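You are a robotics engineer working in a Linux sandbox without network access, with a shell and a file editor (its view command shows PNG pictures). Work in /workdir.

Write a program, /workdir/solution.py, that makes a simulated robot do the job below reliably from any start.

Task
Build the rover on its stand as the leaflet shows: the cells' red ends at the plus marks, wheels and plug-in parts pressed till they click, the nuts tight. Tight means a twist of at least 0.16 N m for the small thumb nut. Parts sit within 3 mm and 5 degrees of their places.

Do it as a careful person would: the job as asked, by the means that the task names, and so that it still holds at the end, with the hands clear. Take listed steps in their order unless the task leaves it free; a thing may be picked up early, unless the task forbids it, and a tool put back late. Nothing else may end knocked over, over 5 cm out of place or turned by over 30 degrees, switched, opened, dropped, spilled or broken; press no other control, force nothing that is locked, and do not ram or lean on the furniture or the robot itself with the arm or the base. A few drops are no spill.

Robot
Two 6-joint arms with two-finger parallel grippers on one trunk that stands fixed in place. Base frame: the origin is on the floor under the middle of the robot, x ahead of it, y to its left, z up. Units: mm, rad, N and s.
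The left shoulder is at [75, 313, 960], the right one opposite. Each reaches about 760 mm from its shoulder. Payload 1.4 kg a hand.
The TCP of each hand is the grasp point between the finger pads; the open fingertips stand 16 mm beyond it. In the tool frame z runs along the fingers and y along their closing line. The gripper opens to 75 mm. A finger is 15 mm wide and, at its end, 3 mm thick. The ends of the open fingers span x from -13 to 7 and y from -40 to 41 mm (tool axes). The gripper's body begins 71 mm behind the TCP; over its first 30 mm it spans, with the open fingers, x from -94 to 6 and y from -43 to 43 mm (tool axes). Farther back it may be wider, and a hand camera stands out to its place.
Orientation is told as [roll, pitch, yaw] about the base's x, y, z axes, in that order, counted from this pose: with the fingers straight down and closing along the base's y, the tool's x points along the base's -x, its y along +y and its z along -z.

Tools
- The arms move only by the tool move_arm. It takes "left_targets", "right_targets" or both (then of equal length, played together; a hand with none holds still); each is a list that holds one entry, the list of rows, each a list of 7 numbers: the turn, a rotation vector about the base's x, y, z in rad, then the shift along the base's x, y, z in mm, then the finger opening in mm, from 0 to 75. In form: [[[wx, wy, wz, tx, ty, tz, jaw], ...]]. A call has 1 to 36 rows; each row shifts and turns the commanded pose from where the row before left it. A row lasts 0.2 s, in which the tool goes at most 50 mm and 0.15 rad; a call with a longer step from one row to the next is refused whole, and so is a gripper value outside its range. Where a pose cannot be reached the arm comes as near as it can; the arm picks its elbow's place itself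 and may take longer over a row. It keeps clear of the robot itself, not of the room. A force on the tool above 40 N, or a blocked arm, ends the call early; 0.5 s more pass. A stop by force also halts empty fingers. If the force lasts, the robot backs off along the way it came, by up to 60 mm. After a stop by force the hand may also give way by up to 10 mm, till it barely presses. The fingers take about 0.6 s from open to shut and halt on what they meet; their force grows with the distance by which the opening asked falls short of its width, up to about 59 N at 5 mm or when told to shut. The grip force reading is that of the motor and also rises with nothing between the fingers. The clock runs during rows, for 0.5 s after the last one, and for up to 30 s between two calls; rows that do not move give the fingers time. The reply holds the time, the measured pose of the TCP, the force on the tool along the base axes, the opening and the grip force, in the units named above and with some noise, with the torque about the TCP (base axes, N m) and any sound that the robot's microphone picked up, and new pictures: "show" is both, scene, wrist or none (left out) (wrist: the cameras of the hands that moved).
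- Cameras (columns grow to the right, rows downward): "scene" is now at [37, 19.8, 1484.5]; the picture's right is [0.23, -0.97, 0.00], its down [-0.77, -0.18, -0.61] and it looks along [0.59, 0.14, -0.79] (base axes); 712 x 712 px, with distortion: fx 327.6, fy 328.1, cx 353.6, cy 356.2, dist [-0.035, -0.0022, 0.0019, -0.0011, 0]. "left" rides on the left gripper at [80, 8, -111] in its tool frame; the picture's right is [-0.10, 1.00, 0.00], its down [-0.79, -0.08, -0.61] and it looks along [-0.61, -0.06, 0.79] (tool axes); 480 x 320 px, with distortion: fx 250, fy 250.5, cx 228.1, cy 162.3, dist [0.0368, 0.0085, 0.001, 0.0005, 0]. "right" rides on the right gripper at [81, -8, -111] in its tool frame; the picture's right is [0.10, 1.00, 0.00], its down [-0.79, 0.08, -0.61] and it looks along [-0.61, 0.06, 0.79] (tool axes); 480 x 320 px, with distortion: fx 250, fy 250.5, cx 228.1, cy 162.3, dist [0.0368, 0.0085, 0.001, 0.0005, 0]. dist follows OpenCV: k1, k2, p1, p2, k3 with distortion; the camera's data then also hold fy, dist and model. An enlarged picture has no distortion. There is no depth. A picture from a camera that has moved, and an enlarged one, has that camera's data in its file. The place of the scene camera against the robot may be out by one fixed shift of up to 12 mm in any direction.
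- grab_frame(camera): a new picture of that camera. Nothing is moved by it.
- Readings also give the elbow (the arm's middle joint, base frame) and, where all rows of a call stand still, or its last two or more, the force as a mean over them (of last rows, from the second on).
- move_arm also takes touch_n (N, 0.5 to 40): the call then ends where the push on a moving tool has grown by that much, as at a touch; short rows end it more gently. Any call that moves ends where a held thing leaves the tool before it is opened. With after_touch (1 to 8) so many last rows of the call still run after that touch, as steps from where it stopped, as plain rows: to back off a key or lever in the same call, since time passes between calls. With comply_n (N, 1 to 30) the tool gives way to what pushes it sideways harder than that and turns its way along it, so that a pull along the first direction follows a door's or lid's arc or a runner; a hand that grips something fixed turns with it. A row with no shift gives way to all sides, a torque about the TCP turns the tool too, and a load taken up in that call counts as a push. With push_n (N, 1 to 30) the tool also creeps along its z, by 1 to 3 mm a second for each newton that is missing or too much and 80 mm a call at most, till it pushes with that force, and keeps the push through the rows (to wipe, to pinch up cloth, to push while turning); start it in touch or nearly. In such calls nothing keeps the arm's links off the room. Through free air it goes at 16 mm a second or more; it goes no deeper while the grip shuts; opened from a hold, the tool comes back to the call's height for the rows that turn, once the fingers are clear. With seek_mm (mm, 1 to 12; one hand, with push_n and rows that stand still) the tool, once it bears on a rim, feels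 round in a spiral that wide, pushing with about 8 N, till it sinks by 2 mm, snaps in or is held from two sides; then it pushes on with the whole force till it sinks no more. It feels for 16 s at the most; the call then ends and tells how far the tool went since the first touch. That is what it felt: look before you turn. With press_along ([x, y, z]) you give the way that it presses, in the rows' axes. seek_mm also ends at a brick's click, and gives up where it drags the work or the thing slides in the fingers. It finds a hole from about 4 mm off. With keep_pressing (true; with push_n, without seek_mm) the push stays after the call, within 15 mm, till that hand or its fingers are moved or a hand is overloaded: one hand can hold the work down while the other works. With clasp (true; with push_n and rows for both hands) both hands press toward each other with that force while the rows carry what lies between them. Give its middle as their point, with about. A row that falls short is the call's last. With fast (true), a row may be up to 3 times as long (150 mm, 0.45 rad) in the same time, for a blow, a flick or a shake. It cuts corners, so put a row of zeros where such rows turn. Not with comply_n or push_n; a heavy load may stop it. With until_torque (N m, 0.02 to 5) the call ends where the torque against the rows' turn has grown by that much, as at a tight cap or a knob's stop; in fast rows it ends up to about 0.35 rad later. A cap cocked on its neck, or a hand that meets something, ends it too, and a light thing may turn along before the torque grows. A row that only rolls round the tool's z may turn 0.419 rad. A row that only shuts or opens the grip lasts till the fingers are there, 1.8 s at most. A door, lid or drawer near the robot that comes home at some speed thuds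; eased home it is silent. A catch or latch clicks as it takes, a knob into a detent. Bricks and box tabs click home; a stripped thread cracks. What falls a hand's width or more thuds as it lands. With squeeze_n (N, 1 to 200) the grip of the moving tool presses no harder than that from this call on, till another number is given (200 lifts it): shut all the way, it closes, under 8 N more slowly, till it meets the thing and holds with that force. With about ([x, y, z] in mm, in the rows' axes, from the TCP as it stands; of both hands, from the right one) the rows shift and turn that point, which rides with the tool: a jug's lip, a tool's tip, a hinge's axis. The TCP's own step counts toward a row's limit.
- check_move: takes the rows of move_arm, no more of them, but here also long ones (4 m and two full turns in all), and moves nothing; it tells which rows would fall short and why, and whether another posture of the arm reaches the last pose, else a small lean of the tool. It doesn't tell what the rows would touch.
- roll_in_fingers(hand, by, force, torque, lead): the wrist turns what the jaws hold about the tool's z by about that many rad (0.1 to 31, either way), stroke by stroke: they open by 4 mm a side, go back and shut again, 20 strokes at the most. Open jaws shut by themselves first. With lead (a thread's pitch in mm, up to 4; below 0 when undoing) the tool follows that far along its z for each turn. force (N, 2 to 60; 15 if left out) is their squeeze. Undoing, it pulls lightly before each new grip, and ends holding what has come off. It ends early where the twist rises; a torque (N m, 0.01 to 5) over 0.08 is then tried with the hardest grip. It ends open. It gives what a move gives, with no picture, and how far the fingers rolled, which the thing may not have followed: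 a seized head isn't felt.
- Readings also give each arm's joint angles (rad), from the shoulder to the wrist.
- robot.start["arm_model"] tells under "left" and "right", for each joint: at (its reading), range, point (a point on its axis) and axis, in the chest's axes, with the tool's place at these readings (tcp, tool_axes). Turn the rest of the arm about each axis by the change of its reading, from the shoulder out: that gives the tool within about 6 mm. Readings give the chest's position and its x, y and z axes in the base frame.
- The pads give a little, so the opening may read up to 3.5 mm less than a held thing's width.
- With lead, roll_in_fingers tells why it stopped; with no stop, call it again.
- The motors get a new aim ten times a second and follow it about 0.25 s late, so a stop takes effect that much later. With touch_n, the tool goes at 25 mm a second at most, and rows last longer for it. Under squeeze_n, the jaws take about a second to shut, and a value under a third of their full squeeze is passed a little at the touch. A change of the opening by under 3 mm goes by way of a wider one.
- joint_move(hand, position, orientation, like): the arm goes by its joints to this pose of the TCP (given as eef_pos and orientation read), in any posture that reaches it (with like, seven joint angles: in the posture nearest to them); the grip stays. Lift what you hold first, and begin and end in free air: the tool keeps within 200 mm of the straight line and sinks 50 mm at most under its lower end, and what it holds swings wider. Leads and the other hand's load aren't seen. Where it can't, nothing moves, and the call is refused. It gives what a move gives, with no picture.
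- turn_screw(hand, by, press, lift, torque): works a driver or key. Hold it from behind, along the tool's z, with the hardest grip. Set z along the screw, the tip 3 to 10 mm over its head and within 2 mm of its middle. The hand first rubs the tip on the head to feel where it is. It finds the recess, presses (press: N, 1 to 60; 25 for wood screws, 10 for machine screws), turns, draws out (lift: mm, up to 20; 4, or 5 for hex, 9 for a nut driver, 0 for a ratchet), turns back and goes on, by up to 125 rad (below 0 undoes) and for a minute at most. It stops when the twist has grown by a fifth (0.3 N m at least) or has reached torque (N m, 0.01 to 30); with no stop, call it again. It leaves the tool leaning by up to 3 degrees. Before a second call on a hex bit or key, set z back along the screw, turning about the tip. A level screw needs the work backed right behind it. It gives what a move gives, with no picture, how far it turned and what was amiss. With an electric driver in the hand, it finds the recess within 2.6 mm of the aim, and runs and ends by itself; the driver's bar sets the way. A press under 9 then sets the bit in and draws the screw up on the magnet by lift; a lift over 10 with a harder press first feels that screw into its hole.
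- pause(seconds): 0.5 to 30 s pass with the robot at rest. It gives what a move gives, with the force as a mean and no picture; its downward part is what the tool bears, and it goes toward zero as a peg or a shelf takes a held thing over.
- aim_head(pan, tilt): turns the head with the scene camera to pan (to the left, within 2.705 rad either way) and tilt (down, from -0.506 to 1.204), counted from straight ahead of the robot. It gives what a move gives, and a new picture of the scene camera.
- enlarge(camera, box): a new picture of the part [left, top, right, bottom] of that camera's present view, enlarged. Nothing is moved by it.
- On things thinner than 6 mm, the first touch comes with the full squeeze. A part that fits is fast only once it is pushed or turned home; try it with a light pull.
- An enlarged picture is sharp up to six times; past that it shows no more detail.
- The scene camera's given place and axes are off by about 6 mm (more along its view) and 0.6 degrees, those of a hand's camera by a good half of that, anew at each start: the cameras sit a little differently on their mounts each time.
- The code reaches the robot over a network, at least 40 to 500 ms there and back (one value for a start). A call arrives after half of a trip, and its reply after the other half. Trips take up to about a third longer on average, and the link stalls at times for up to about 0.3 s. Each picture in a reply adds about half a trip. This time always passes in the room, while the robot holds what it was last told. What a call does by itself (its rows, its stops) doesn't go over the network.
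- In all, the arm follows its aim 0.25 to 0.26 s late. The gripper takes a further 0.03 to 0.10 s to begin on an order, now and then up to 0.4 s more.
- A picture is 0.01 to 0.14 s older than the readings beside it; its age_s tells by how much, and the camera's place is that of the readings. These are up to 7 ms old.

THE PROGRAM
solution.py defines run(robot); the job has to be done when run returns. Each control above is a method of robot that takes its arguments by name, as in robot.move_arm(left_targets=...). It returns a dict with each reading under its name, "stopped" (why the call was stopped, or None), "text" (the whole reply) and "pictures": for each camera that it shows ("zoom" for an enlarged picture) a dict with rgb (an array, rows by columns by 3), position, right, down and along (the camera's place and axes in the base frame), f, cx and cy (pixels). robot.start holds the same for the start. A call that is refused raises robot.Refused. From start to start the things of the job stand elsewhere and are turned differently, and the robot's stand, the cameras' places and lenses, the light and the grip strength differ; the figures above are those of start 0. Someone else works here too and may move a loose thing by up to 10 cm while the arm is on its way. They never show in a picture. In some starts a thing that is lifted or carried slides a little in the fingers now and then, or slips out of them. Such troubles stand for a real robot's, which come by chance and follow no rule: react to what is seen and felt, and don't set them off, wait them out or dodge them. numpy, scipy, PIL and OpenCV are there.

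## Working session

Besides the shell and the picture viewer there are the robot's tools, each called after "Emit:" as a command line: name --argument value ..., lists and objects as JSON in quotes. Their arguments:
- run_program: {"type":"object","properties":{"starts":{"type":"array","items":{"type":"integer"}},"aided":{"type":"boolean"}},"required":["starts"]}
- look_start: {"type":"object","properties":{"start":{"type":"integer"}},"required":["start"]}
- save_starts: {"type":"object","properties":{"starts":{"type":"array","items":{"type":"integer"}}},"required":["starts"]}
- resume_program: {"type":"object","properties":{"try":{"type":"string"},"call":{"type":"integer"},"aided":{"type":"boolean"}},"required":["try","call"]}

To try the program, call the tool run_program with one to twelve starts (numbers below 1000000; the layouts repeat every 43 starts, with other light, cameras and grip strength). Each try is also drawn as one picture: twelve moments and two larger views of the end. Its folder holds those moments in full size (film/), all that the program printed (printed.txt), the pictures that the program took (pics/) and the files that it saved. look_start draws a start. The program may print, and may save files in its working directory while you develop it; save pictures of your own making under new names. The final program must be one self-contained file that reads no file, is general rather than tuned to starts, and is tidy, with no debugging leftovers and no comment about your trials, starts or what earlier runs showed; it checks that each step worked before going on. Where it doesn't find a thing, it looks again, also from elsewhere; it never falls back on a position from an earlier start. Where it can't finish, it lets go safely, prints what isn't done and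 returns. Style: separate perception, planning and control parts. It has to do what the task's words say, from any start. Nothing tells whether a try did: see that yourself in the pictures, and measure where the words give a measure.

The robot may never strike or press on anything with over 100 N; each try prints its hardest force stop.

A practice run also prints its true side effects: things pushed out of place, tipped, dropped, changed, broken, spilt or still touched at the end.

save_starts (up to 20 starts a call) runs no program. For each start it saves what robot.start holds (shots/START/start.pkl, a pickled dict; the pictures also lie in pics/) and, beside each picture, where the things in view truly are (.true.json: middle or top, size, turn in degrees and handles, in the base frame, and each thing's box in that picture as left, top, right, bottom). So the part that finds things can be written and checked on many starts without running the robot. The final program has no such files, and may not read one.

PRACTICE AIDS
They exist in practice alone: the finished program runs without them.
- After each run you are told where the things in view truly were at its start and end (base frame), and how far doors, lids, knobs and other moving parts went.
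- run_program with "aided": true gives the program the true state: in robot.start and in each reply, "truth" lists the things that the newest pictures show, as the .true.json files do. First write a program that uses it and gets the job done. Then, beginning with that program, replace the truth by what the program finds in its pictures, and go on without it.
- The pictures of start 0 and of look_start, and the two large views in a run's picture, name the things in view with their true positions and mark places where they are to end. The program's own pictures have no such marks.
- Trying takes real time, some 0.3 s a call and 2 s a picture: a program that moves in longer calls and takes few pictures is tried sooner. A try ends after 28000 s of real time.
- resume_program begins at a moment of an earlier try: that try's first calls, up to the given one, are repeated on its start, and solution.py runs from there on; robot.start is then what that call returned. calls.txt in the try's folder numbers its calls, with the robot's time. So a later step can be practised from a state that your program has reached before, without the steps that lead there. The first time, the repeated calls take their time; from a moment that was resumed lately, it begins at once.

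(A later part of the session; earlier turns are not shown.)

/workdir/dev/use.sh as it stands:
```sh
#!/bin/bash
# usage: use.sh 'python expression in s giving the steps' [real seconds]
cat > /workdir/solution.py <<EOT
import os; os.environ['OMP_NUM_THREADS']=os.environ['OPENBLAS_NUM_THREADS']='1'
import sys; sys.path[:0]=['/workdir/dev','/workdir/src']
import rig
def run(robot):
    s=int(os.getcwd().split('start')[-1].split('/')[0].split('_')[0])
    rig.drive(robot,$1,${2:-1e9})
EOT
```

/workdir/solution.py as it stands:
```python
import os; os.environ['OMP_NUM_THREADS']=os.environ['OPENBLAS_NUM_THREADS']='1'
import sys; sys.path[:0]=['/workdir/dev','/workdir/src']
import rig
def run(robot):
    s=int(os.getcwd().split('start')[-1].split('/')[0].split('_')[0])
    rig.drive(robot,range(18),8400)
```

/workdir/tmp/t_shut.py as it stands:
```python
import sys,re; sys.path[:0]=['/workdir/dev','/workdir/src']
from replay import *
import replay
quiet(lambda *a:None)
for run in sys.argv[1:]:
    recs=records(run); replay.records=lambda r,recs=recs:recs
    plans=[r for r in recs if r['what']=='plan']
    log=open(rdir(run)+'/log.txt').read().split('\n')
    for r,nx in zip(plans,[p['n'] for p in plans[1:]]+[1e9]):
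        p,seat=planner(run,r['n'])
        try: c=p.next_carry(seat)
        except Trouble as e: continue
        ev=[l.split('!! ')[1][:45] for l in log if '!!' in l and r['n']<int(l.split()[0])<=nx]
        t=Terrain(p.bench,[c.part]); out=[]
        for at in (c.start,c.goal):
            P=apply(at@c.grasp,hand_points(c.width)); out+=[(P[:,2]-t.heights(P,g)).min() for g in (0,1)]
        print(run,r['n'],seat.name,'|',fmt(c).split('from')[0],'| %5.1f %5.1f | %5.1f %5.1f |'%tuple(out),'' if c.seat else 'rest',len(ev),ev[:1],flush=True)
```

```bash
cd /workdir && cat src/f_eyes.py
```

```text
from e_arm import *


# ======================================================================
# Perception: looking with the hands' cameras
# ======================================================================

def spun_like(kind, at, like):
    """The pose of a part, spun about its axis if it is round, so that it comes nearest to another pose."""
    if kind.axis is None:
        return at
    tilt = Rotation.align_vectors([at[:3, :3] @ kind.axis], [like[:3, :3] @ kind.axis])[0].as_matrix()
    return pose(at[:3, 3], tilt @ like[:3, :3])


def turned_like(kind, at, like):
    """Of the poses in which a part fills the same space, the one that is nearest to another pose."""
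    return min((spun_like(kind, at @ pose(axes=twin), like) for twin in kind.twins), key=lambda T: length(difference(T, like)[:3]))


def is_near(at, goal, way, degrees):
    miss = difference(at, goal)
    return length(miss[3:]) < way and length(miss[:3]) < np.radians(degrees)


def hand_bodies(arm, frame, riding, weight=0):
    """The fingers and the palm; frame is the tool's pose."""
    return [Body(FINGERS[s], frame @ pose((0, s * arm.width / 2, 0)), riding=riding, weight=weight)
            for s in (1, -1)] + [Body(PALM, frame, riding=riding, weight=0)]


class Sight:
    """What a hand's camera shows now, with an enlargement round one part. It also teaches the arm where it is."""

    def __init__(self, arm, bench, part, loosenings):
        self.arm, self.bench, self.part = arm, bench, part
        if arm.load is not None:
            arm.load.pose = arm.pose @ arm.hold
        self.views = [self.picture(arm.robot.grab_frame(camera=arm.name), arm.name)]
        if part is not None:
            self.enlarge(part)
        arm.calibration.arrive(arm.q)
        self.hand = hand_bodies(arm, inverse(arm.mount), True)
        self.sure = self.place_camera(loosenings)
        self.camera = arm.pose @ arm.mount

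    def picture(self, reply, name):
        self.arm.read(reply)
        return View(reply["pictures"][name])

    def enlarge(self, part):
        seen = apply(inverse(self.arm.pose @ self.arm.mount) @ part.pose, part.shape.points)
        pixels, size = self.views[0].pixels(seen), self.views[0].size
        span = size * np.clip(np.max((np.ptp(pixels, axis=0) + 50) / size), 0.33, 0.6)
        corner = np.clip((pixels.min(axis=0) + pixels.max(axis=0) - span) / 2, 0, size - span)
        reply = self.arm.robot.enlarge(camera=self.arm.name, box=[int(v) for v in (*corner, *(corner + span))])
        self.views[1:] = [self.picture(reply, "zoom")]

    def place_camera(self, loosenings):
        """Fit the camera to the known things, within ever wider bounds; tell whether they bear it out."""
        arm, bench = self.arm, self.bench
        guess, doubt = arm.pose @ arm.mount, arm.calibration.doubt
        bodies = [Body(b.shape, b.pose, weight=b.weight) for b in bench.fixtures()] + self.hand
        bodies += [Body(p.shape, p.pose, weight=0 if p is self.part or p.rough else 0.5) for p in bench.parts if p is not arm.load]
        if arm.load is not None:
            bodies.append(Body(arm.load.shape, inverse(arm.mount) @ arm.hold, riding=True, weight=0))
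        for times in loosenings:
            arm.calibration.loosen(times)
            expected = arm.calibration.spread(arm.q, guess[:3, 3])
            reach = 1.8 * self.views[0].f * np.sqrt(np.trace(expected[:3, :3]) + np.trace(expected[3:, 3:]) / 200 ** 2)
            coarse = Fit(self.views[:1], guess, expected, bodies)
            coarse.slide(np.clip(reach, 10, 50)).refine((24, 16, 16, 12, 6) if reach > 50 else (16, 12, 6) if reach > 16 else (8, 4))
            fit = Fit(self.views, guess, expected, bodies)
            fit.eye.pose = coarse.camera
            fit.refine((5, 3, 2))
            if fit.eye.support > 0.45 + 0.01 * times and fit.eye.count > 40 + 15 * times:
                note("  look", arm.name[0], difference(fit.camera, guess), fit.eye.support, fit.eye.count, times or "")
                arm.calibration.learn(arm.q, arm.mount, fit.camera, fit.eye.doubt)
                return True
        note("  look FAILED", arm.name[0], difference(fit.camera, guess), fit.eye.support, fit.eye.count)
        arm.calibration.doubt = doubt
        return False

    def fit(self, at, freedom, reaches=(8, 4)):
        """The part's body, fitted from a pose within some freedom."""
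        kind = self.part.kind
        body = Body(kind.shape, at, freedom)
        bodies = [body] + hiding(self.bench.bodies([self.part]), apply(at, kind.middle), 120) + self.hand
        fit = Fit(self.views, self.camera, None, bodies)
        Fit(self.views[:1], self.camera, None, bodies).refine(reaches)
        fit.refine((6, 4, 3, 2))
        body.pose = spun_like(kind, body.pose, at)
        return body

    def either_way_up(self, nut):
        """The better reading of a nut's body; from above, one that lies collar up also shows all the edges of an upright one."""
        over = self.fit(nut.pose @ pose(axes=rot_x(np.pi)), nut.spread)
        return max(nut, over, key=lambda b: b.support + 0.1 * (b.pose[2, 2] < 0 and b.support > 0.7))

    def toppled(self, at):
        """The part's body, fitted as having been tipped from a pose in one way after another."""
        tips = [np.r_[rot_z(way) @ X * angle, 5 * angle * Z] for way in np.arange(8) * np.pi / 4 for angle in (0.35, 0.8)]
        bodies = [self.fit(nudged(at, tip), spread(10, 3), (16, 8, 4)) for tip in tips]
        for keep in (5, 3):
            bodies = [self.fit(b.pose, spread(10, 4)) for b in sorted(bodies, key=lambda b: -b.support)[:keep]]
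        return bodies

    def hides(self, body):
        """Tell whether a body lies all but wholly behind other things or outside the picture."""
        view, corners = self.views[0], apply(body.seen_from(self.camera), body.shape.points)
        depths = cast(view, self.camera, self.bench.bodies([self.part]) + self.hand, view.pixels(corners))[0]
        return np.mean((depths < corners[:, 2] - 3) | ~view.holds(view.pixels(corners))) > 0.7

    def search(self):
        """A search in this view, for which the part in question is not on the bench."""
        bench = copy.copy(self.bench)
        bench.parts = [p for p in bench.parts if p is not self.part]
        return Search(self.views[0], self.camera, bench, self.hand)


class Eyes:
    """Keeps the bench, the held parts and the arms' calibrations up to date."""

    BACKDROP = Shape([box(-3000, 3000, -3000, 3000, 1000, 1001, (125, 120, 100), plain=True, shiny=True)])

    def __init__(self, robot):
        self.survey = Survey(robot)
        self.bench, view = self.survey.run()
        Search(view, self.survey.camera, self.bench).complete()

    def review(self):
        """Go over the bench again with the head's camera."""
        view = self.survey.again(self.bench)
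        Search(view, self.survey.camera, self.bench).complete()

    def look(self, arm, part=None):
        """A sight; if the camera cannot be placed in it, a second one for which the arm has been given time to come to rest."""
        sight = Sight(arm, self.bench, part, (0, 5))
        if sight.sure:
            return sight
        arm.read(arm.robot.pause(seconds=1))
        return Sight(arm, self.bench, part, (0, 12))

    def scan(self, arm):
        """Look with a hand's camera for the parts that the bench lacks."""
        sight = self.look(arm)
        if sight.sure:
            Search(sight.views[0], sight.camera, self.bench, sight.hand).complete()

    def find_mount(self, arm, doubt):
        """Tell from the fingers where the camera sits on the hand; returns the doubt that is left."""
        view = View(arm.robot.grab_frame(camera=arm.name)["pictures"][arm.name])
        bodies = hand_bodies(arm, np.eye(4), False, 1) + [Body(self.BACKDROP, arm.mount, weight=0)]
        fit = Fit([view], arm.mount, doubt, bodies).refine((20, 12, 6, 3))
        if fit.eye.support < 0.5:
            return doubt
        arm.mount = fit.camera
        return 2 * fit.eye.doubt

    def read_part(self, sight):
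        """The best reading of a loose part in a sight, and whether it lies level; it is sought round its last place if need be."""
        part, kind = sight.part, sight.part.kind
        readings = [(sight.fit(part.pose, part.freedom), part.level)]
        if part.rough or readings[0][0].support < kind.clear:
            others = sight.search().candidates(kind, lambda place: length((place - part.middle)[:2]) < 140)[:5]
            if others and length(others[0].middle - part.middle) > 12:
                sight.enlarge(others[0])
            readings += [(sight.fit(p.pose, p.freedom), p.level) for p in others]
        body, level = max(readings, key=lambda r: r[0].support + 0.06 * r[1] + 0.03 * (r is readings[0]))
        near_edge = len(self.bench.floors(apply(body.pose, kind.middle), kind.radius)) > 1
        if kind is not SPACER and body.support < (0.75 if near_edge else 0.55):
            leaning = max(sight.toppled(body.pose), key=lambda b: b.support * (b.count > 40))
            if leaning.support > max(0.75, body.support + 0.12):
                body, level = leaning, False
        if kind is NUT and abs(body.pose[2, 2]) > 0.9:
            body = sight.either_way_up(body)
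        note("locate", kind.name, difference(body.pose, part.pose), level, [round(r[0].support, 2) for r in readings], body.count)
        return body, level

    def locate(self, arm, part):
        """Note how a loose part lies; if the view leaves that unclear, the part is to be looked at from elsewhere."""
        sight = self.look(arm, part)
        body, level = self.read_part(sight)
        least = 0.3 if not part.rough or part.merit > Part.SURE else 0.7 if 0 < part.merit < Part.LIKELY else 0.5
        hidden = body.count < 40 and (sight.hides(body) or body.count < 25 and body.support < least)
        if part.doubts < 2 and (hidden or part.kind is SPACER and least < body.support < SPACER.clear):
            arm.shunned.append((arm.pose, 2.0))
            part.rough, part.doubts = True, part.doubts + 1
            raise Trouble(f"the {arm.name} hand's camera has no clear view of the {part.kind.name}")
        if hidden or body.support < least:
            self.bench.lose(part)
            raise Trouble(f"the {part.kind.name} is not where it was")
        part.pose, part.level, part.rough, part.merit = turned_like(part.kind, body.pose, part.pose), level, False, 0.0
        sunk = self.bench.floors(part.middle, 0)[0] - apply(part.pose, part.shape.points)[:, 2].min()
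        part.pose = shifted(part.pose, sunk * (0 < sunk < 1.5) * Z)

    def see_grasped(self, arm, part):
        """Note how a part sits in the fingers that have just shut on it."""
        freedom = spread((1.5, 1.5, 2), 1.5) if part.level else spread(4, 1.5)
        body = self.look(arm, part).fit(part.pose, freedom)
        note("grasped", difference(body.pose, part.pose), body.support, body.count)
        if body.support > 0.3:
            part.pose = body.pose
        arm.load, arm.hold, arm.held_width = part, inverse(arm.pose) @ part.pose, arm.width

    def see_load(self, arm):
        """Note where the hand and its load are, which may have slid or swung between the pads; tell whether both are made out."""
        sight = self.look(arm, arm.load)
        if not sight.sure:
            return False
        at = arm.pose @ arm.hold
        ray, freedom = unit((at - sight.camera)[:3, 3]), spread(0.6, 0.35)
        if arm.load.kind is SPACER and ray[2] > -0.7:
            freedom[3:, 3:] += 1.5 ** 2 * np.outer(ray, ray)
        body = sight.fit(at, freedom)
        change = difference(body.pose, at)
        moved = length(change[3:]) > 0.7 or length(change[:3]) > 0.025
        if moved or body.support < 0.6:
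            pinch, freedom = apply(arm.pose, PINCH_POINT), spread((1.5, 8, 1.5), (3, 0.4, 3), arm.pose)
            swings = [pose(pinch, turn(arm.pose[:3, 1] * a)) @ pose(-pinch) for a in (0, -0.25, 0.25)[:1 if body.support > 0.6 else 3]]
            slid = max((sight.fit(swing @ at, freedom, (16, 8, 4)) for swing in swings), key=lambda b: b.support)
            note("  slid?", change, body.support, difference(slid.pose, at), slid.support)
            if slid.support > body.support + (-0.02 if moved else 0.08):
                body = slid
        note("hold", difference(inverse(arm.pose) @ body.pose, arm.hold), body.support, body.count)
        if body.support < (0.55 if arm.load.kind is SPACER else 0.3) and body.count > 30:
            return False
        arm.load.pose, arm.hold = body.pose, inverse(arm.pose) @ body.pose
        return True

    def see_left(self, arm, part):
        """Tell whether a part lies where the hand has left it, and a spacer round its post rather than beside that."""
        sight = self.look(arm, part)
        body = sight.fit(part.pose, spread(1.5, (1, 1, 0.5)))
        note("left", difference(body.pose, part.pose), body.support, body.count)
        if part.kind is SPACER and part.seat:
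            for angle in np.arange(6) * np.pi / 3:
                beside = sight.fit(shifted(part.pose, rot_z(angle) @ X * 9.3), spread(1.5, (2, 2, 0.5)))
                if beside.support > body.support and length((beside.pose - part.pose)[:3, 3]) > 6:
                    body = beside
        there = body.support > 0.35 and is_near(body.pose, part.pose, 2.8, 4.5)
        if not there and body.support > 0.6 and not part.kind.push:
            part.pose = body.pose
        return there

    def see_nut(self, arm, nut):
        """Note how high a nut stands on its post; tell whether it may be there."""
        body = self.look(arm, nut).fit(nut.pose, spread((1, 1, 0), (0.3, 0.3, 1.5)))
        note("nut", difference(body.pose, self.bench.chassis.pose @ nut.seat.pose)[3:], body.support)
        if body.support > 0.4:
            nut.pose = shifted(nut.pose, Z * (body.pose - nut.pose)[2, 3])
        return body.support > 0.5 or body.count < 30
```

```bash
cd /workdir && timeout 500 python3 tmp/t_shut.py 24/26 2>&1 | tail -25; dev/use.sh 'range(18)' 8400; cp -r src tmp/src_025
```

```text
24/26 30 rear cell | left cost 0.8 w18 +12 +14 (7, 0, 45, 0.32) (12, 9, 44, 0.28)  |   5.4   5.4 |   3.5   3.4 |  0 []
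24/26 60 front cell | left cost 0.1 w18 +12 +14 (14, 0, 37, 0.31) (15, 0, 37, 0.32)  |   3.0   3.0 |   2.9   2.9 |  0 []
24/26 91 line sensor | left cost 0.0 w14 +12 +14 (0, 0, 52, 0.32) (0, 0, 52, 0.32)  |   6.5   6.5 |   3.0   3.0 |  0 []
24/26 121 caster | left cost 0.1 w27 +12 +8 (7, 0, 45, 0.26) (7, 0, 44, 0.32)  |  17.5  17.5 |   2.9   2.9 |  0 []
24/26 127 caster | left cost 7.8 w27 +12 +12 (21, 8, 71, 0.17) (19, 2, 71, 0.31)  |   7.1   7.1 |   8.5   8.5 | rest 0 []
24/26 152 caster | left cost 3.4 w27 +12 +14 (40, -2, 83, 0.2) (29, 0, 22, 0.28)  |   5.9   5.9 |   3.3   3.3 |  0 []
24/26 183 left motor | left cost 1.6 w25 +12 +8 (22, 0, 29, 0.29) (22, 0, 29, 0.24)  |   6.0   6.0 |   6.1   6.0 |  0 []
24/26 216 right motor | right cost 0.3 w25 +12 +8 (14, 0, 37, 0.31) (14, 0, 36, 0.29)  |   6.4   6.4 |   6.5   6.4 |  0 []
24/26 245 left wheel | left cost 0.1 w56 +12 +14 (14, 0, 37, 0.31) (15, 0, 37, 0.25)  |  16.2  16.2 |   9.3   9.3 |  0 []
24/26 272 right wheel | right cost 0.0 w56 +12 +14 (0, 0, 51, 0.32) (0, 0, 51, 0.18)  |  17.0  10.7 |  10.1   6.7 |  0 []
24/26 302 rear spacer | left cost 3.5 w13 +12 +14 (29, 0, 22, 0.26) (29, 0, 22, 0.29)  |  10.6  10.6 |  10.6  10.6 |  0 []
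24/26 338 left spacer | left cost 0.0 w13 +12 +14 (7, 0, 44, 0.32) (7, 0, 44, 0.32)  |  11.5  11.5 |   8.5   8.5 |  0 []
24/26 369 right spacer | left cost 0.5 w13 +12 +8 (22, 0, 74, 0.29) (22, 0, 74, 0.21)  |  10.6  10.6 |  10.6  10.6 |  0 []
24/26 403 deck | right cost 0.8 w43 +12 +14 (14, 0, 36, 0.32) (14, 0, 36, 0.25)  |  18.4  18.4 |  23.0  20.6 |  0 []
24/26 435 rear nut | right cost 0.9 w22 +12 +14 (22, 0, 74, 0.29) (22, 0, 74, 0.12)  |   3.0   3.0 |   3.0   3.0 |  0 []
24/26 533 left nut | right cost 0.1 w22 +12 +14 (7, 0, 59, 0.21) (7, 0, 59, 0.24)  |   2.4   2.4 |   2.4   2.4 |  0 []
24/26 617 right nut | right cost 0.0 w22 +12 +14 (0, 0, 51, 0.32) (0, 0, 51, 0.32)  |   3.0   3.0 |   3.0   3.0 |  0 []
24/26 703 beacon | right cost 0.1 w21 +12 +14 (14, 0, 66, 0.2) (14, 0, 66, 0.18)  |   8.9   8.9 |  11.7   2.5 |  0 []
24/26 732 distance sensor | right cost 1.6 w44 +8 +14 (14, 0, 36, 0.32) (14, 0, 36, 0.32)  |  19.4  18.4 |  23.8  23.8 |  0 []
24/26 763 control module | right cost 0.8 w44 +12 +14 (15, 0, 36, 0.32) (14, 0, 36, 0.26)  |   1.8   1.8 |   1.8   1.8 |  0 []
```

Emit:
run_program --starts '[70,71,111,183,87,89,91,93,95,99,103,107]'

```text
start 70: the program ran to its end; ended at 1315 s after 780 calls; force stops 0; side effects: none; picture: runs/025_start70/film.png
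truly, at the start (base frame, mm): gear motor middle [350.0, 149.0, 762.0], turned -92.0 degrees; gear motor middle [237.0, -181.0, 762.0], turned -90.0 degrees; spacer middle [548.0, 243.0, 754.0], turned 48.0 degrees; spacer middle [508.0, 262.0, 754.0], turned -148.0 degrees; spacer middle [435.0, 133.0, 764.0], turned -92.0 degrees; rover deck middle [415.0, -290.0, 769.0], turned -92.0 degrees; rover cell middle [220.0, 258.0, 759.0], turned -92.0 degrees; rover cell middle [275.0, 257.0, 759.0], turned -92.0 degrees; ball caster middle [194.0, -78.0, 753.0], turned 140.0 degrees; line sensor middle [280.0, 132.0, 760.0], turned -92.0 degrees; drive wheel middle [358.0, 265.0, 778.0], turned 178.0 degrees; drive wheel middle [249.0, -307.0, 778.0], turned 178.0 degrees; small thumb nut middle [308.0, -153.0, 756.0], turned -92.0 degrees; small thumb nut middle [306.0, -213.0, 756.0], turned -92.0 degrees; small thumb nut middle [304.0, -273.0, 756.0], turned -92.0 degrees; control module middle [364.0, -165.0, 760.0], turned -92.0 degrees
truly, at the end (base frame, mm): gear motor middle [407.0, -69.0, 787.0], turned 100.0 degrees; spacer middle [352.0, -75.0, 789.0], turned 1.0 degrees; rover deck middle [388.0, -25.0, 810.0], turned -90.0 degrees; rover cell middle [335.0, -25.0, 784.0], turned -90.0 degrees; ball caster middle [302.0, -25.0, 773.0], turned -21.0 degrees; line sensor middle [277.0, -25.0, 776.0], turned -90.0 degrees; drive wheel middle [406.0, 52.0, 787.0], turned 179.0 degrees; drive wheel middle [407.0, -102.0, 787.0], turned 0.0 degrees; small thumb nut middle [437.0, -25.0, 814.0], turned -174.0 degrees; small thumb nut middle [351.0, 25.0, 814.0], turned -140.0 degrees; small thumb nut middle [351.0, -75.0, 814.0], turned -139.0 degrees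; control module middle [388.0, -25.0, 821.0], turned -90.0 degrees; distance sensor middle [339.0, -25.0, 829.0], turned -90.0 degrees; beacon middle [430.0, -66.0, 826.0], turned -80.0 degrees; orange t-shirt middle [370.0, -497.0, 793.0]; folded orange t-shirt middle [380.0, -503.0, 771.0], turned -89.0 degrees

start 71: the program ran to its end; ended at 1379 s after 728 calls; force stops 0; side effects: none; picture: runs/025_start71/film.png
truly, at the start (base frame, mm): gear motor middle [335.0, 235.0, 762.0], turned -90.0 degrees; gear motor middle [199.0, -76.0, 762.0], turned -89.0 degrees; spacer middle [520.0, 349.0, 754.0], turned 157.0 degrees; spacer middle [460.0, 351.0, 764.0], turned 104.0 degrees; spacer middle [432.0, 342.0, 764.0], turned -69.0 degrees; rover deck middle [380.0, -182.0, 769.0], turned -91.0 degrees; rover cell middle [201.0, 340.0, 759.0], turned -90.0 degrees; rover cell middle [256.0, 340.0, 759.0], turned -90.0 degrees; ball caster middle [459.0, 195.0, 763.0], turned 170.0 degrees; line sensor middle [265.0, 215.0, 760.0], turned -90.0 degrees; drive wheel middle [338.0, 350.0, 778.0], turned -180.0 degrees; drive wheel middle [214.0, -202.0, 778.0], turned 179.0 degrees; small thumb nut middle [270.0, -48.0, 756.0], turned -91.0 degrees; small thumb nut middle [269.0, -108.0, 756.0], turned -91.0 degrees; small thumb nut middle [268.0, -168.0, 756.0], turned -91.0 degrees; control module middle [327.0, -58.0, 760.0], turned -91.0 degrees
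truly, at the end (base frame, mm): rover deck middle [387.0, 75.0, 810.0], turned -90.0 degrees; rover cell middle [335.0, 75.0, 784.0], turned -90.0 degrees; ball caster middle [302.0, 75.0, 773.0], turned -100.0 degrees; line sensor middle [277.0, 75.0, 776.0], turned -90.0 degrees; drive wheel middle [406.0, 151.0, 787.0], turned 178.0 degrees; drive wheel middle [406.0, -3.0, 787.0], turned 0.0 degrees; small thumb nut middle [437.0, 75.0, 814.0], turned -52.0 degrees; small thumb nut middle [351.0, 125.0, 814.0], turned -99.0 degrees; small thumb nut middle [351.0, 25.0, 814.0], turned -159.0 degrees; control module middle [387.0, 75.0, 821.0], turned -90.0 degrees; distance sensor middle [338.0, 75.0, 829.0], turned -90.0 degrees; beacon middle [429.0, 34.0, 826.0], turned -80.0 degrees; orange t-shirt middle [370.0, -397.0, 793.0]; folded orange t-shirt middle [380.0, -403.0, 771.0], turned -89.0 degrees; folded orange t-shirt middle [388.0, -398.0, 750.0], turned -91.0 degrees; parts board middle [315.0, 280.0, 753.0], turned -90.0 degrees

start 111: the program ran to its end; ended at 1839 s after 896 calls; force stops 0; side effects: none; picture: runs/025_start111/film.png
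truly, at the start (base frame, mm): gear motor middle [515.0, 165.0, 762.0], turned -91.0 degrees; gear motor middle [387.0, -173.0, 762.0], turned -92.0 degrees; spacer middle [580.0, 242.0, 764.0], turned 92.0 degrees; spacer middle [686.0, 253.0, 754.0], turned 107.0 degrees; spacer middle [654.0, 241.0, 752.0], turned -53.0 degrees; rover deck middle [563.0, -287.0, 769.0], turned -93.0 degrees; rover cell middle [381.0, 270.0, 759.0], turned -90.0 degrees; rover cell middle [436.0, 270.0, 759.0], turned -90.0 degrees; ball caster middle [368.0, 72.0, 753.0], turned 157.0 degrees; line sensor middle [445.0, 145.0, 760.0], turned -90.0 degrees; drive wheel middle [519.0, 280.0, 778.0], turned -180.0 degrees; drive wheel middle [396.0, -299.0, 778.0], turned 177.0 degrees; small thumb nut middle [459.0, -147.0, 756.0], turned -93.0 degrees; small thumb nut middle [455.0, -207.0, 756.0], turned -93.0 degrees; small thumb nut middle [452.0, -267.0, 756.0], turned -93.0 degrees; control module middle [515.0, -161.0, 760.0], turned -93.0 degrees
truly, at the end (base frame, mm): gear motor middle [556.0, -69.0, 788.0], turned 90.0 degrees; spacer middle [501.0, 25.0, 789.0], turned 59.0 degrees; spacer middle [501.0, -75.0, 789.0], turned 141.0 degrees; rover deck middle [537.0, -25.0, 810.0], turned -90.0 degrees; rover cell middle [485.0, -25.0, 784.0], turned -90.0 degrees; ball caster middle [452.0, -25.0, 773.0], turned -23.0 degrees; line sensor middle [427.0, -25.0, 776.0], turned -89.0 degrees; drive wheel middle [555.0, 52.0, 787.0], turned 179.0 degrees; drive wheel middle [556.0, -102.0, 787.0], turned 178.0 degrees; small thumb nut middle [587.0, -25.0, 814.0], turned -104.0 degrees; small thumb nut middle [501.0, 25.0, 814.0], turned -1.0 degrees; small thumb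 nut middle [501.0, -75.0, 814.0], turned -15.0 degrees; control module middle [537.0, -25.0, 821.0], turned -90.0 degrees; distance sensor middle [488.0, -25.0, 829.0], turned -90.0 degrees; beacon middle [579.0, -66.0, 826.0], turned 150.0 degrees; orange t-shirt middle [521.0, -496.0, 793.0]

start 183: the program ran to its end; ended at 1458 s after 842 calls; force stops 0; side effects: none; picture: runs/025_start183/film.png
truly, at the start (base frame, mm): gear motor middle [396.0, 254.0, 762.0], turned -92.0 degrees; gear motor middle [282.0, -81.0, 762.0], turned -87.0 degrees; spacer middle [543.0, 353.0, 746.0], turned -93.0 degrees; spacer middle [481.0, 298.0, 764.0], turned -91.0 degrees; spacer middle [407.0, 332.0, 764.0], turned -168.0 degrees; rover deck middle [466.0, -181.0, 769.0], turned -89.0 degrees; rover cell middle [264.0, 362.0, 759.0], turned -91.0 degrees; rover cell middle [319.0, 361.0, 759.0], turned -91.0 degrees; ball caster middle [279.0, 67.0, 753.0], turned 120.0 degrees; line sensor middle [325.0, 236.0, 760.0], turned -91.0 degrees; drive wheel middle [402.0, 370.0, 778.0], turned 179.0 degrees; drive wheel middle [300.0, -206.0, 778.0], turned -179.0 degrees; small thumb nut middle [351.0, -50.0, 756.0], turned -89.0 degrees; small thumb nut middle [352.0, -110.0, 756.0], turned -89.0 degrees; small thumb nut middle [353.0, -170.0, 756.0], turned -89.0 degrees; control module middle [408.0, -59.0, 760.0], turned -89.0 degrees
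truly, at the end (base frame, mm): gear motor middle [456.0, 30.0, 788.0], turned 90.0 degrees; rover deck middle [437.0, 75.0, 810.0], turned -90.0 degrees; rover cell middle [385.0, 75.0, 784.0], turned -90.0 degrees; ball caster middle [352.0, 75.0, 773.0], turned -73.0 degrees; line sensor middle [327.0, 75.0, 776.0], turned -90.0 degrees; drive wheel middle [456.0, 152.0, 787.0], turned 179.0 degrees; drive wheel middle [456.0, -2.0, 787.0], turned 179.0 degrees; small thumb nut middle [487.0, 75.0, 814.0], turned 122.0 degrees; small thumb nut middle [401.0, 125.0, 814.0], turned 43.0 degrees; small thumb nut middle [401.0, 25.0, 814.0], turned 66.0 degrees; control module middle [437.0, 75.0, 821.0], turned -89.0 degrees; distance sensor middle [388.0, 75.0, 829.0], turned -90.0 degrees; beacon middle [479.0, 34.0, 826.0], turned -80.0 degrees; orange t-shirt middle [421.0, -397.0, 793.0]; folded orange t-shirt middle [430.0, -403.0, 771.0], turned -89.0 degrees; parts board middle [377.0, 300.0, 753.0], turned -91.0 degrees

start 87: the program ran to its end; ended at 1399 s after 795 calls; force stops 0; side effects: none; picture: runs/025_start87/film.png
truly, at the start (base frame, mm): gear motor middle [378.0, 194.0, 762.0], turned -92.0 degrees; gear motor middle [222.0, -132.0, 762.0], turned -89.0 degrees; spacer middle [504.0, 309.0, 764.0], turned 8.0 degrees; spacer middle [335.0, 310.0, 764.0], turned -83.0 degrees; spacer middle [383.0, 269.0, 764.0], turned 7.0 degrees; rover deck middle [404.0, -236.0, 769.0], turned -90.0 degrees; rover cell middle [247.0, 302.0, 759.0], turned -91.0 degrees; rover cell middle [302.0, 301.0, 759.0], turned -91.0 degrees; ball caster middle [209.0, 134.0, 763.0], turned -45.0 degrees; drive wheel middle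 [384.0, 309.0, 778.0], turned 179.0 degrees; drive wheel middle [238.0, -258.0, 778.0], turned -180.0 degrees; small thumb nut middle [292.0, -103.0, 756.0], turned -90.0 degrees; small thumb nut middle [292.0, -163.0, 756.0], turned -90.0 degrees; small thumb nut middle [292.0, -223.0, 756.0], turned -90.0 degrees; control module middle [349.0, -113.0, 760.0], turned -90.0 degrees; distance sensor middle [407.0, -113.0, 767.0], turned -90.0 degrees
truly, at the end (base frame, mm): spacer middle [351.0, -25.0, 789.0], turned -151.0 degrees; rover deck middle [386.0, 25.0, 810.0], turned -90.0 degrees; rover cell middle [334.0, 25.0, 784.0], turned -90.0 degrees; ball caster middle [301.0, 25.0, 773.0], turned -4.0 degrees; line sensor middle [276.0, 25.0, 776.0], turned -90.0 degrees; drive wheel middle [406.0, 102.0, 787.0], turned 177.0 degrees; drive wheel middle [406.0, -52.0, 787.0], turned 0.0 degrees; small thumb nut middle [436.0, 25.0, 814.0], turned 27.0 degrees; small thumb nut middle [350.0, 75.0, 814.0], turned 18.0 degrees; small thumb nut middle [351.0, -25.0, 814.0], turned -157.0 degrees; control module middle [386.0, 25.0, 821.0], turned -90.0 degrees; distance sensor middle [337.0, 25.0, 829.0], turned -90.0 degrees; beacon middle [428.0, -16.0, 826.0], turned 130.0 degrees; orange t-shirt middle [371.0, -447.0, 793.0]; folded orange t-shirt middle [380.0, -453.0, 771.0], turned -89.0 degrees; folded orange t-shirt middle [388.0, -448.0, 750.0], turned -91.0 degrees

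start 89: the program ran to its end; ended at 1286 s after 745 calls; force stops 0; side effects: none; picture: runs/025_start89/film.png
truly, at the start (base frame, mm): gear motor middle [415.0, 164.0, 762.0], turned -91.0 degrees; gear motor middle [254.0, -188.0, 762.0], turned -88.0 degrees; spacer middle [555.0, 282.0, 754.0], turned -91.0 degrees; spacer middle [472.0, 277.0, 764.0], turned -118.0 degrees; spacer middle [500.0, 150.0, 764.0], turned -90.0 degrees; rover deck middle [438.0, -289.0, 769.0], turned -89.0 degrees; rover cell middle [281.0, 270.0, 759.0], turned -90.0 degrees; rover cell middle [336.0, 270.0, 759.0], turned -90.0 degrees; ball caster middle [232.0, 122.0, 753.0], turned 17.0 degrees; line sensor middle [345.0, 145.0, 760.0], turned -90.0 degrees; drive wheel middle [419.0, 280.0, 778.0], turned -180.0 degrees; drive wheel middle [272.0, -313.0, 778.0], turned -179.0 degrees; small thumb nut middle [324.0, -158.0, 756.0], turned -89.0 degrees; small thumb nut middle [325.0, -218.0, 756.0], turned -89.0 degrees; small thumb nut middle [325.0, -278.0, 756.0], turned -89.0 degrees; control module middle [381.0, -167.0, 760.0], turned -89.0 degrees
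truly, at the end (base frame, mm): gear motor middle [456.0, -70.0, 788.0], turned 90.0 degrees; spacer middle [402.0, -75.0, 789.0], turned -121.0 degrees; rover deck middle [438.0, -25.0, 810.0], turned -90.0 degrees; rover cell middle [385.0, -25.0, 784.0], turned -90.0 degrees; ball caster middle [352.0, -25.0, 773.0], turned -26.0 degrees; line sensor middle [327.0, -25.0, 776.0], turned -90.0 degrees; drive wheel middle [456.0, 52.0, 787.0], turned 178.0 degrees; drive wheel middle [456.0, -102.0, 787.0], turned 177.0 degrees; small thumb nut middle [487.0, -25.0, 814.0], turned -174.0 degrees; small thumb nut middle [401.0, 25.0, 814.0], turned -112.0 degrees; small thumb nut middle [401.0, -75.0, 814.0], turned -140.0 degrees; control module middle [438.0, -25.0, 821.0], turned -90.0 degrees; distance sensor middle [389.0, -25.0, 829.0], turned -90.0 degrees; beacon middle [480.0, -67.0, 826.0], turned -80.0 degrees; orange t-shirt middle [420.0, -497.0, 793.0]; folded orange t-shirt middle [430.0, -503.0, 771.0], turned -89.0 degrees

start 91: the program ran to its end; ended at 1239 s after 728 calls; force stops 0; side effects: none; picture: runs/025_start91/film.png
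truly, at the start (base frame, mm): gear motor middle [399.0, 101.0, 762.0], turned -93.0 degrees; gear motor middle [312.0, -241.0, 762.0], turned -85.0 degrees; spacer middle [480.0, 194.0, 764.0], turned -127.0 degrees; spacer middle [425.0, 180.0, 764.0], turned 12.0 degrees; spacer middle [599.0, 199.0, 754.0], turned 112.0 degrees; rover deck middle [499.0, -335.0, 769.0], turned -87.0 degrees; rover cell middle [272.0, 214.0, 759.0], turned -93.0 degrees; rover cell middle [327.0, 211.0, 759.0], turned -93.0 degrees; ball caster middle [519.0, 47.0, 763.0], turned 106.0 degrees; line sensor middle [328.0, 86.0, 760.0], turned -93.0 degrees; drive wheel middle [410.0, 216.0, 778.0], turned 177.0 degrees; drive wheel middle [335.0, -366.0, 778.0], turned -177.0 degrees; small thumb nut middle [380.0, -208.0, 756.0], turned -87.0 degrees; small thumb nut middle [383.0, -268.0, 756.0], turned -87.0 degrees; small thumb nut middle [387.0, -328.0, 756.0], turned -87.0 degrees; control module middle [438.0, -215.0, 760.0], turned -87.0 degrees
truly, at the end (base frame, mm): gear motor middle [456.0, -30.0, 788.0], turned 90.0 degrees; gear motor middle [456.0, -119.0, 788.0], turned 90.0 degrees; spacer middle [402.0, -25.0, 789.0], turned -76.0 degrees; spacer middle [487.0, -75.0, 789.0], turned 50.0 degrees; spacer middle [401.0, -125.0, 789.0], turned -165.0 degrees; rover deck middle [437.0, -75.0, 810.0], turned -90.0 degrees; rover cell middle [385.0, -75.0, 784.0], turned -90.0 degrees; rover cell middle [420.0, -75.0, 784.0], turned -90.0 degrees; ball caster middle [352.0, -75.0, 773.0], turned 165.0 degrees; line sensor middle [327.0, -75.0, 776.0], turned -90.0 degrees; drive wheel middle [456.0, 3.0, 787.0], turned 178.0 degrees; drive wheel middle [456.0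, -152.0, 787.0], turned 178.0 degrees; small thumb nut middle [487.0, -75.0, 814.0], turned 35.0 degrees; small thumb nut middle [401.0, -25.0, 814.0], turned -172.0 degrees; small thumb nut middle [401.0, -125.0, 814.0], turned -121.0 degrees; control module middle [438.0, -75.0, 821.0], turned -90.0 degrees

start 93: the program ran to its end; ended at 1865 s after 907 calls; force stops 0; side effects: none; picture: runs/025_start93/film.png
truly, at the start (base frame, mm): gear motor middle [515.0, 164.0, 762.0], turned -90.0 degrees; gear motor middle [380.0, -194.0, 762.0], turned -88.0 degrees; spacer middle [613.0, 241.0, 764.0], turned -91.0 degrees; spacer middle [619.0, 280.0, 764.0], turned -24.0 degrees; spacer middle [600.0, 150.0, 764.0], turned -90.0 degrees; rover deck middle [562.0, -298.0, 769.0], turned -90.0 degrees; rover cell middle [381.0, 270.0, 759.0], turned -90.0 degrees; rover cell middle [436.0, 270.0, 759.0], turned -90.0 degrees; ball caster middle [637.0, 203.0, 763.0], turned -176.0 degrees; line sensor middle [445.0, 145.0, 760.0], turned -90.0 degrees; drive wheel middle [519.0, 280.0, 778.0], turned -180.0 degrees; drive wheel middle [396.0, -320.0, 778.0], turned -180.0 degrees; small thumb nut middle [450.0, -165.0, 756.0], turned -90.0 degrees; small thumb nut middle [450.0, -225.0, 756.0], turned -90.0 degrees; small thumb nut middle [450.0, -285.0, 756.0], turned -90.0 degrees; control module middle [507.0, -175.0, 760.0], turned -90.0 degrees
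truly, at the end (base frame, mm): gear motor middle [556.0, -70.0, 788.0], turned 90.0 degrees; spacer middle [501.0, -75.0, 789.0], turned 63.0 degrees; rover deck middle [537.0, -26.0, 810.0], turned -90.0 degrees; rover cell middle [485.0, -26.0, 784.0], turned -90.0 degrees; ball caster middle [452.0, -26.0, 773.0], turned -164.0 degrees; line sensor middle [427.0, -26.0, 776.0], turned -90.0 degrees; drive wheel middle [556.0, 52.0, 787.0], turned 179.0 degrees; drive wheel middle [556.0, -103.0, 787.0], turned 1.0 degrees; small thumb nut middle [587.0, -26.0, 814.0], turned -11.0 degrees; small thumb nut middle [501.0, 24.0, 814.0], turned -163.0 degrees; small thumb nut middle [500.0, -76.0, 814.0], turned -157.0 degrees; control module middle [537.0, -26.0, 821.0], turned -90.0 degrees; distance sensor middle [488.0, -26.0, 829.0], turned -90.0 degrees; beacon middle [579.0, -66.0, 826.0], turned -40.0 degrees; orange t-shirt middle [520.0, -497.0, 793.0]; folded orange t-shirt middle [530.0, -503.0, 771.0], turned -89.0 degrees

start 95: the program ran to its end; ended at 751 s after 650 calls; force stops 0; side effects: none; picture: runs/025_start95/film.png
truly, at the start (base frame, mm): gear motor middle [515.0, 165.0, 762.0], turned -90.0 degrees; gear motor middle [349.0, -191.0, 762.0], turned -89.0 degrees; spacer middle [676.0, 279.0, 754.0], turned 19.0 degrees; spacer middle [527.0, 242.0, 764.0], turned 61.0 degrees; spacer middle [639.0, 275.0, 764.0], turned -122.0 degrees; rover deck middle [531.0, -296.0, 769.0], turned -90.0 degrees; rover cell middle [381.0, 270.0, 759.0], turned -90.0 degrees; rover cell middle [436.0, 270.0, 759.0], turned -90.0 degrees; ball caster middle [596.0, 108.0, 763.0], turned -84.0 degrees; line sensor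 middle [445.0, 145.0, 760.0], turned -90.0 degrees; drive wheel middle [519.0, 280.0, 778.0], turned -180.0 degrees; drive wheel middle [365.0, -317.0, 778.0], turned 180.0 degrees; small thumb nut middle [420.0, -162.0, 756.0], turned -90.0 degrees; small thumb nut middle [419.0, -222.0, 756.0], turned -90.0 degrees; small thumb nut middle [419.0, -282.0, 756.0], turned -90.0 degrees; control module middle [476.0, -172.0, 760.0], turned -90.0 degrees
truly, at the end (base frame, mm): gear motor middle [555.0, -69.0, 788.0], turned 90.0 degrees; spacer middle [501.0, -74.0, 789.0], turned -160.0 degrees; rover deck middle [537.0, -24.0, 810.0], turned -90.0 degrees; rover cell middle [485.0, -24.0, 784.0], turned -90.0 degrees; ball caster middle [452.0, -24.0, 773.0], turned -61.0 degrees; line sensor middle [427.0, -25.0, 776.0], turned -90.0 degrees; drive wheel middle [555.0, 53.0, 787.0], turned 180.0 degrees; drive wheel middle [555.0, -101.0, 787.0], turned 3.0 degrees; small thumb nut middle [390.0, -158.0, 756.0], turned -88.0 degrees; small thumb nut middle [362.0, -18.0, 746.0], turned 12.0 degrees; small thumb nut middle [419.0, -282.0, 756.0], turned -90.0 degrees; control module middle [476.0, -172.0, 760.0], turned -90.0 degrees; distance sensor middle [534.0, -173.0, 767.0], turned -90.0 degrees; beacon middle [586.0, -173.0, 764.0], turned -90.0 degrees; orange t-shirt middle [521.0, -496.0, 792.0]; folded orange t-shirt middle [530.0, -503.0, 771.0], turned -89.0 degrees
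failed rear nut

start 99: the program ran to its end; ended at 1477 s after 885 calls; force stops 0; side effects: none; picture: runs/025_start99/film.png
truly, at the start (base frame, mm): gear motor middle [525.0, 101.0, 762.0], turned -91.0 degrees; gear motor middle [384.0, -243.0, 762.0], turned -85.0 degrees; spacer middle [612.0, 206.0, 764.0], turned -91.0 degrees; spacer middle [511.0, 184.0, 764.0], turned 31.0 degrees; spacer middle [693.0, 195.0, 754.0], turned -172.0 degrees; rover deck middle [572.0, -335.0, 769.0], turned -87.0 degrees; rover cell middle [393.0, 208.0, 759.0], turned -91.0 degrees; rover cell middle [448.0, 208.0, 759.0], turned -91.0 degrees; ball caster middle [312.0, 195.0, 753.0], turned 41.0 degrees; line sensor middle [455.0, 83.0, 760.0], turned -91.0 degrees; drive wheel middle [531.0, 217.0, 778.0], turned 179.0 degrees; drive wheel middle [408.0, -367.0, 778.0], turned -177.0 degrees; small thumb nut middle [452.0, -209.0, 756.0], turned -87.0 degrees; small thumb nut middle [456.0, -269.0, 756.0], turned -87.0 degrees; small thumb nut middle [460.0, -329.0, 756.0], turned -87.0 degrees; control module middle [510.0, -216.0, 760.0], turned -87.0 degrees
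truly, at the end (base frame, mm): gear motor middle [555.0, -119.0, 788.0], turned 89.0 degrees; spacer middle [500.0, -125.0, 789.0], turned -123.0 degrees; rover deck middle [537.0, -75.0, 810.0], turned -90.0 degrees; rover cell middle [485.0, -75.0, 784.0], turned -90.0 degrees; ball caster middle [452.0, -75.0, 773.0], turned 147.0 degrees; line sensor middle [427.0, -75.0, 776.0], turned -90.0 degrees; drive wheel middle [556.0, 2.0, 787.0], turned 178.0 degrees; drive wheel middle [555.0, -152.0, 787.0], turned 177.0 degrees; small thumb nut middle [587.0, -75.0, 814.0], turned 161.0 degrees; small thumb nut middle [501.0, -25.0, 814.0], turned -159.0 degrees; small thumb nut middle [500.0, -125.0, 814.0], turned -18.0 degrees; control module middle [537.0, -75.0, 821.0], turned -90.0 degrees; distance sensor middle [488.0, -75.0, 829.0], turned -90.0 degrees; beacon middle [579.0, -116.0, 826.0], turned 159.0 degrees; orange t-shirt middle [521.0, -546.0, 793.0]; folded orange t-shirt middle [530.0, -553.0, 771.0], turned -89.0 degrees

start 103: the program ran to its end; ended at 1294 s after 769 calls; force stops 0; side effects: none; picture: runs/025_start103/film.png
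truly, at the start (base frame, mm): gear motor middle [415.0, 65.0, 762.0], turned -91.0 degrees; gear motor middle [274.0, -280.0, 762.0], turned -91.0 degrees; spacer middle [568.0, 179.0, 754.0], turned 50.0 degrees; spacer middle [507.0, 177.0, 764.0], turned -55.0 degrees; rover deck middle [450.0, -392.0, 769.0], turned -93.0 degrees; rover cell middle [281.0, 170.0, 759.0], turned -90.0 degrees; rover cell middle [336.0, 170.0, 759.0], turned -90.0 degrees; ball caster middle [306.0, 74.0, 763.0], turned 110.0 degrees; line sensor middle [230.0, 157.0, 755.0], turned 11.0 degrees; drive wheel middle [419.0, 180.0, 778.0], turned -180.0 degrees; drive wheel middle [284.0, -406.0, 778.0], turned 177.0 degrees; small thumb nut middle [345.0, -254.0, 756.0], turned -93.0 degrees; small thumb nut middle [342.0, -314.0, 756.0], turned -93.0 degrees; small thumb nut middle [339.0, -374.0, 756.0], turned -93.0 degrees; control module middle [401.0, -267.0, 760.0], turned -93.0 degrees; distance sensor middle [459.0, -270.0, 767.0], turned -93.0 degrees
truly, at the end (base frame, mm): gear motor middle [456.0, -81.0, 788.0], turned 89.0 degrees; gear motor middle [456.0, -170.0, 788.0], turned 90.0 degrees; spacer middle [487.0, -125.0, 789.0], turned -135.0 degrees; spacer middle [402.0, -75.0, 789.0], turned 153.0 degrees; spacer middle [401.0, -175.0, 789.0], turned 58.0 degrees; rover deck middle [438.0, -125.0, 810.0], turned -90.0 degrees; rover cell middle [385.0, -125.0, 784.0], turned -90.0 degrees; rover cell middle [420.0, -125.0, 784.0], turned -90.0 degrees; ball caster middle [352.0, -125.0, 773.0], turned 82.0 degrees; line sensor middle [327.0, -125.0, 777.0], turned -90.0 degrees; drive wheel middle [457.0, -48.0, 787.0], turned 179.0 degrees; drive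 wheel middle [456.0, -203.0, 787.0], turned 176.0 degrees; small thumb nut middle [487.0, -125.0, 814.0], turned -164.0 degrees; small thumb nut middle [401.0, -75.0, 814.0], turned 168.0 degrees; small thumb nut middle [401.0, -175.0, 814.0], turned -157.0 degrees; control module middle [438.0, -125.0, 821.0], turned -90.0 degrees

start 107: the program ran to its end; ended at 2741 s after 1439 calls; force stops 0; side effects: none; picture: runs/025_start107/film.png
truly, at the start (base frame, mm): gear motor middle [445.0, 156.0, 762.0], turned -93.0 degrees; gear motor middle [311.0, -179.0, 762.0], turned -92.0 degrees; spacer middle [614.0, 277.0, 754.0], turned -54.0 degrees; spacer middle [490.0, 231.0, 764.0], turned -97.0 degrees; spacer middle [642.0, 257.0, 754.0], turned -126.0 degrees; rover deck middle [487.0, -292.0, 769.0], turned -93.0 degrees; rover cell middle [316.0, 266.0, 759.0], turned -92.0 degrees; rover cell middle [370.0, 264.0, 759.0], turned -92.0 degrees; ball caster middle [538.0, 230.0, 763.0], turned -98.0 degrees; line sensor middle [374.0, 139.0, 760.0], turned -92.0 degrees; drive wheel middle [453.0, 271.0, 778.0], turned 178.0 degrees; drive wheel middle [321.0, -306.0, 778.0], turned 177.0 degrees; small thumb nut middle [382.0, -154.0, 756.0], turned -93.0 degrees; small thumb nut middle [379.0, -214.0, 756.0], turned -93.0 degrees; small thumb nut middle [376.0, -273.0, 756.0], turned -93.0 degrees; control module middle [439.0, -167.0, 760.0], turned -93.0 degrees
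truly, at the end (base frame, mm): gear motor middle [506.0, -69.0, 788.0], turned 91.0 degrees; spacer middle [450.0, -75.0, 789.0], turned 32.0 degrees; rover deck middle [486.0, -25.0, 810.0], turned -90.0 degrees; rover cell middle [435.0, -25.0, 784.0], turned -90.0 degrees; ball caster middle [402.0, -25.0, 773.0], turned 143.0 degrees; line sensor middle [377.0, -25.0, 776.0], turned -90.0 degrees; drive wheel middle [505.0, 52.0, 787.0], turned 180.0 degrees; drive wheel middle [506.0, -102.0, 787.0], turned 2.0 degrees; small thumb nut middle [537.0, -25.0, 814.0], turned 25.0 degrees; small thumb nut middle [450.0, 25.0, 814.0], turned 89.0 degrees; small thumb nut middle [451.0, -75.0, 814.0], turned -110.0 degrees; control module middle [486.0, -25.0, 821.0], turned -90.0 degrees; distance sensor middle [437.0, -25.0, 829.0], turned -90.0 degrees; beacon middle [528.0, -66.0, 826.0], turned 146.0 degrees; orange t-shirt middle [471.0, -497.0, 793.0]; folded orange t-shirt middle [480.0, -503.0, 771.0], turned -89.0 degrees
```

```bash
cd /workdir && cat dev/s.sh dev/p.sh; for s in 70 71 111 183 87 89 91 93 95 99 103 107; do echo "== $s: $(grep -c ' OK' runs/025_start$s/log.txt) OK"; grep '!!' runs/025_start$s/log.txt | cut -c1-150; done
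```

```text
#!/bin/bash
# s.sh run start : troubles and steps
grep -E "===|!!|FAST|levelled|Error|stopped in|pop|thud|crack" /workdir/runs/$(printf %03d $1)_start$2/log.txt | grep -v "torque grew" | sed 's/ cpu.*//' | cut -c1-${3:-130}
#!/bin/bash
# p.sh run start from to : log lines without good looks
awk -v a=$3 -v b=$4 '{n=$1; gsub(/\[/,"",n); if (n+0>=a && n+0<=b) print}' /workdir/runs/$(printf %03d $1)_start$2/log.txt | grep -v "  look [lr]" | cut -c1-${5:-160}
== 70: 18 OK
151 !! caster: the caster has not stayed where it was put
== 71: 18 OK
173 !! right motor: the robot's body is in the way
175 !! right motor: the robot's body is in the way
176 !! right motor: the robot's body is in the way
178 !! right motor: the robot's body is in the way
== 111: 18 OK
361 !! right spacer: the left hand's camera has no clear view of the spacer
369 !! right spacer: no hand can get at the spacer
369 !! right spacer: no hand can get at the spacer
398 !! right spacer: the left hand's camera has no clear view of the spacer
450 !! deck: the deck has slipped
== 183: 18 OK
171 !! left motor: the motor has slipped
321 !! rear spacer: the right arm was stopped: stopped in row 18 (right hand): the arm was blocked; the commanded pose is now the measured one
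== 87: 18 OK
== 89: 18 OK
== 91: 18 OK
== 93: 18 OK
490 !! The nut has not gone in.
== 95: 12 OK
128 !! caster: the fingers have not shut on the caster as they should
293 !! right wheel: the wheel has been moved
486 !! rear nut: the nut is not where it was
520 !! rear nut: the nut is not where it was
534 !! rear nut: the nut is not where it was
551 !! rear nut: the nut has been moved
587 !! rear nut: the nut has not stayed where it was put
600 !! rear nut: the nut is not where it was
632 !! rear nut: the nut has been moved
648 !! rear nut: the fingers do not get round the nut
== 99: 18 OK
== 103: 18 OK
== 107: 18 OK
232 !! right motor: the fingers have not shut on the motor as they should
239 !! right motor: the motor is not where it was
270 !! right motor: the fingers have not shut on the motor as they should
281 !! right motor: the motor has been moved
480 !! left spacer: the left hand's camera does not make out the spacer or the bench
659 !! rear nut: the nut has been moved
685 !! rear nut: the nut has been moved
807 !! left nut: the nut has been moved
909 !! right nut: the fingers do not get round the nut
924 !! right nut: the nut has been moved
1136 !! control module: the control module is nowhere to be seen
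1176 !! control module: the control module is nowhere to be seen
1225 !! control module: the control module is nowhere to be seen
1271 !! control module: the control module is nowhere to be seen
1321 !! control module: the control module is nowhere to be seen
1363 !! control module: the control module is nowhere to be seen
```

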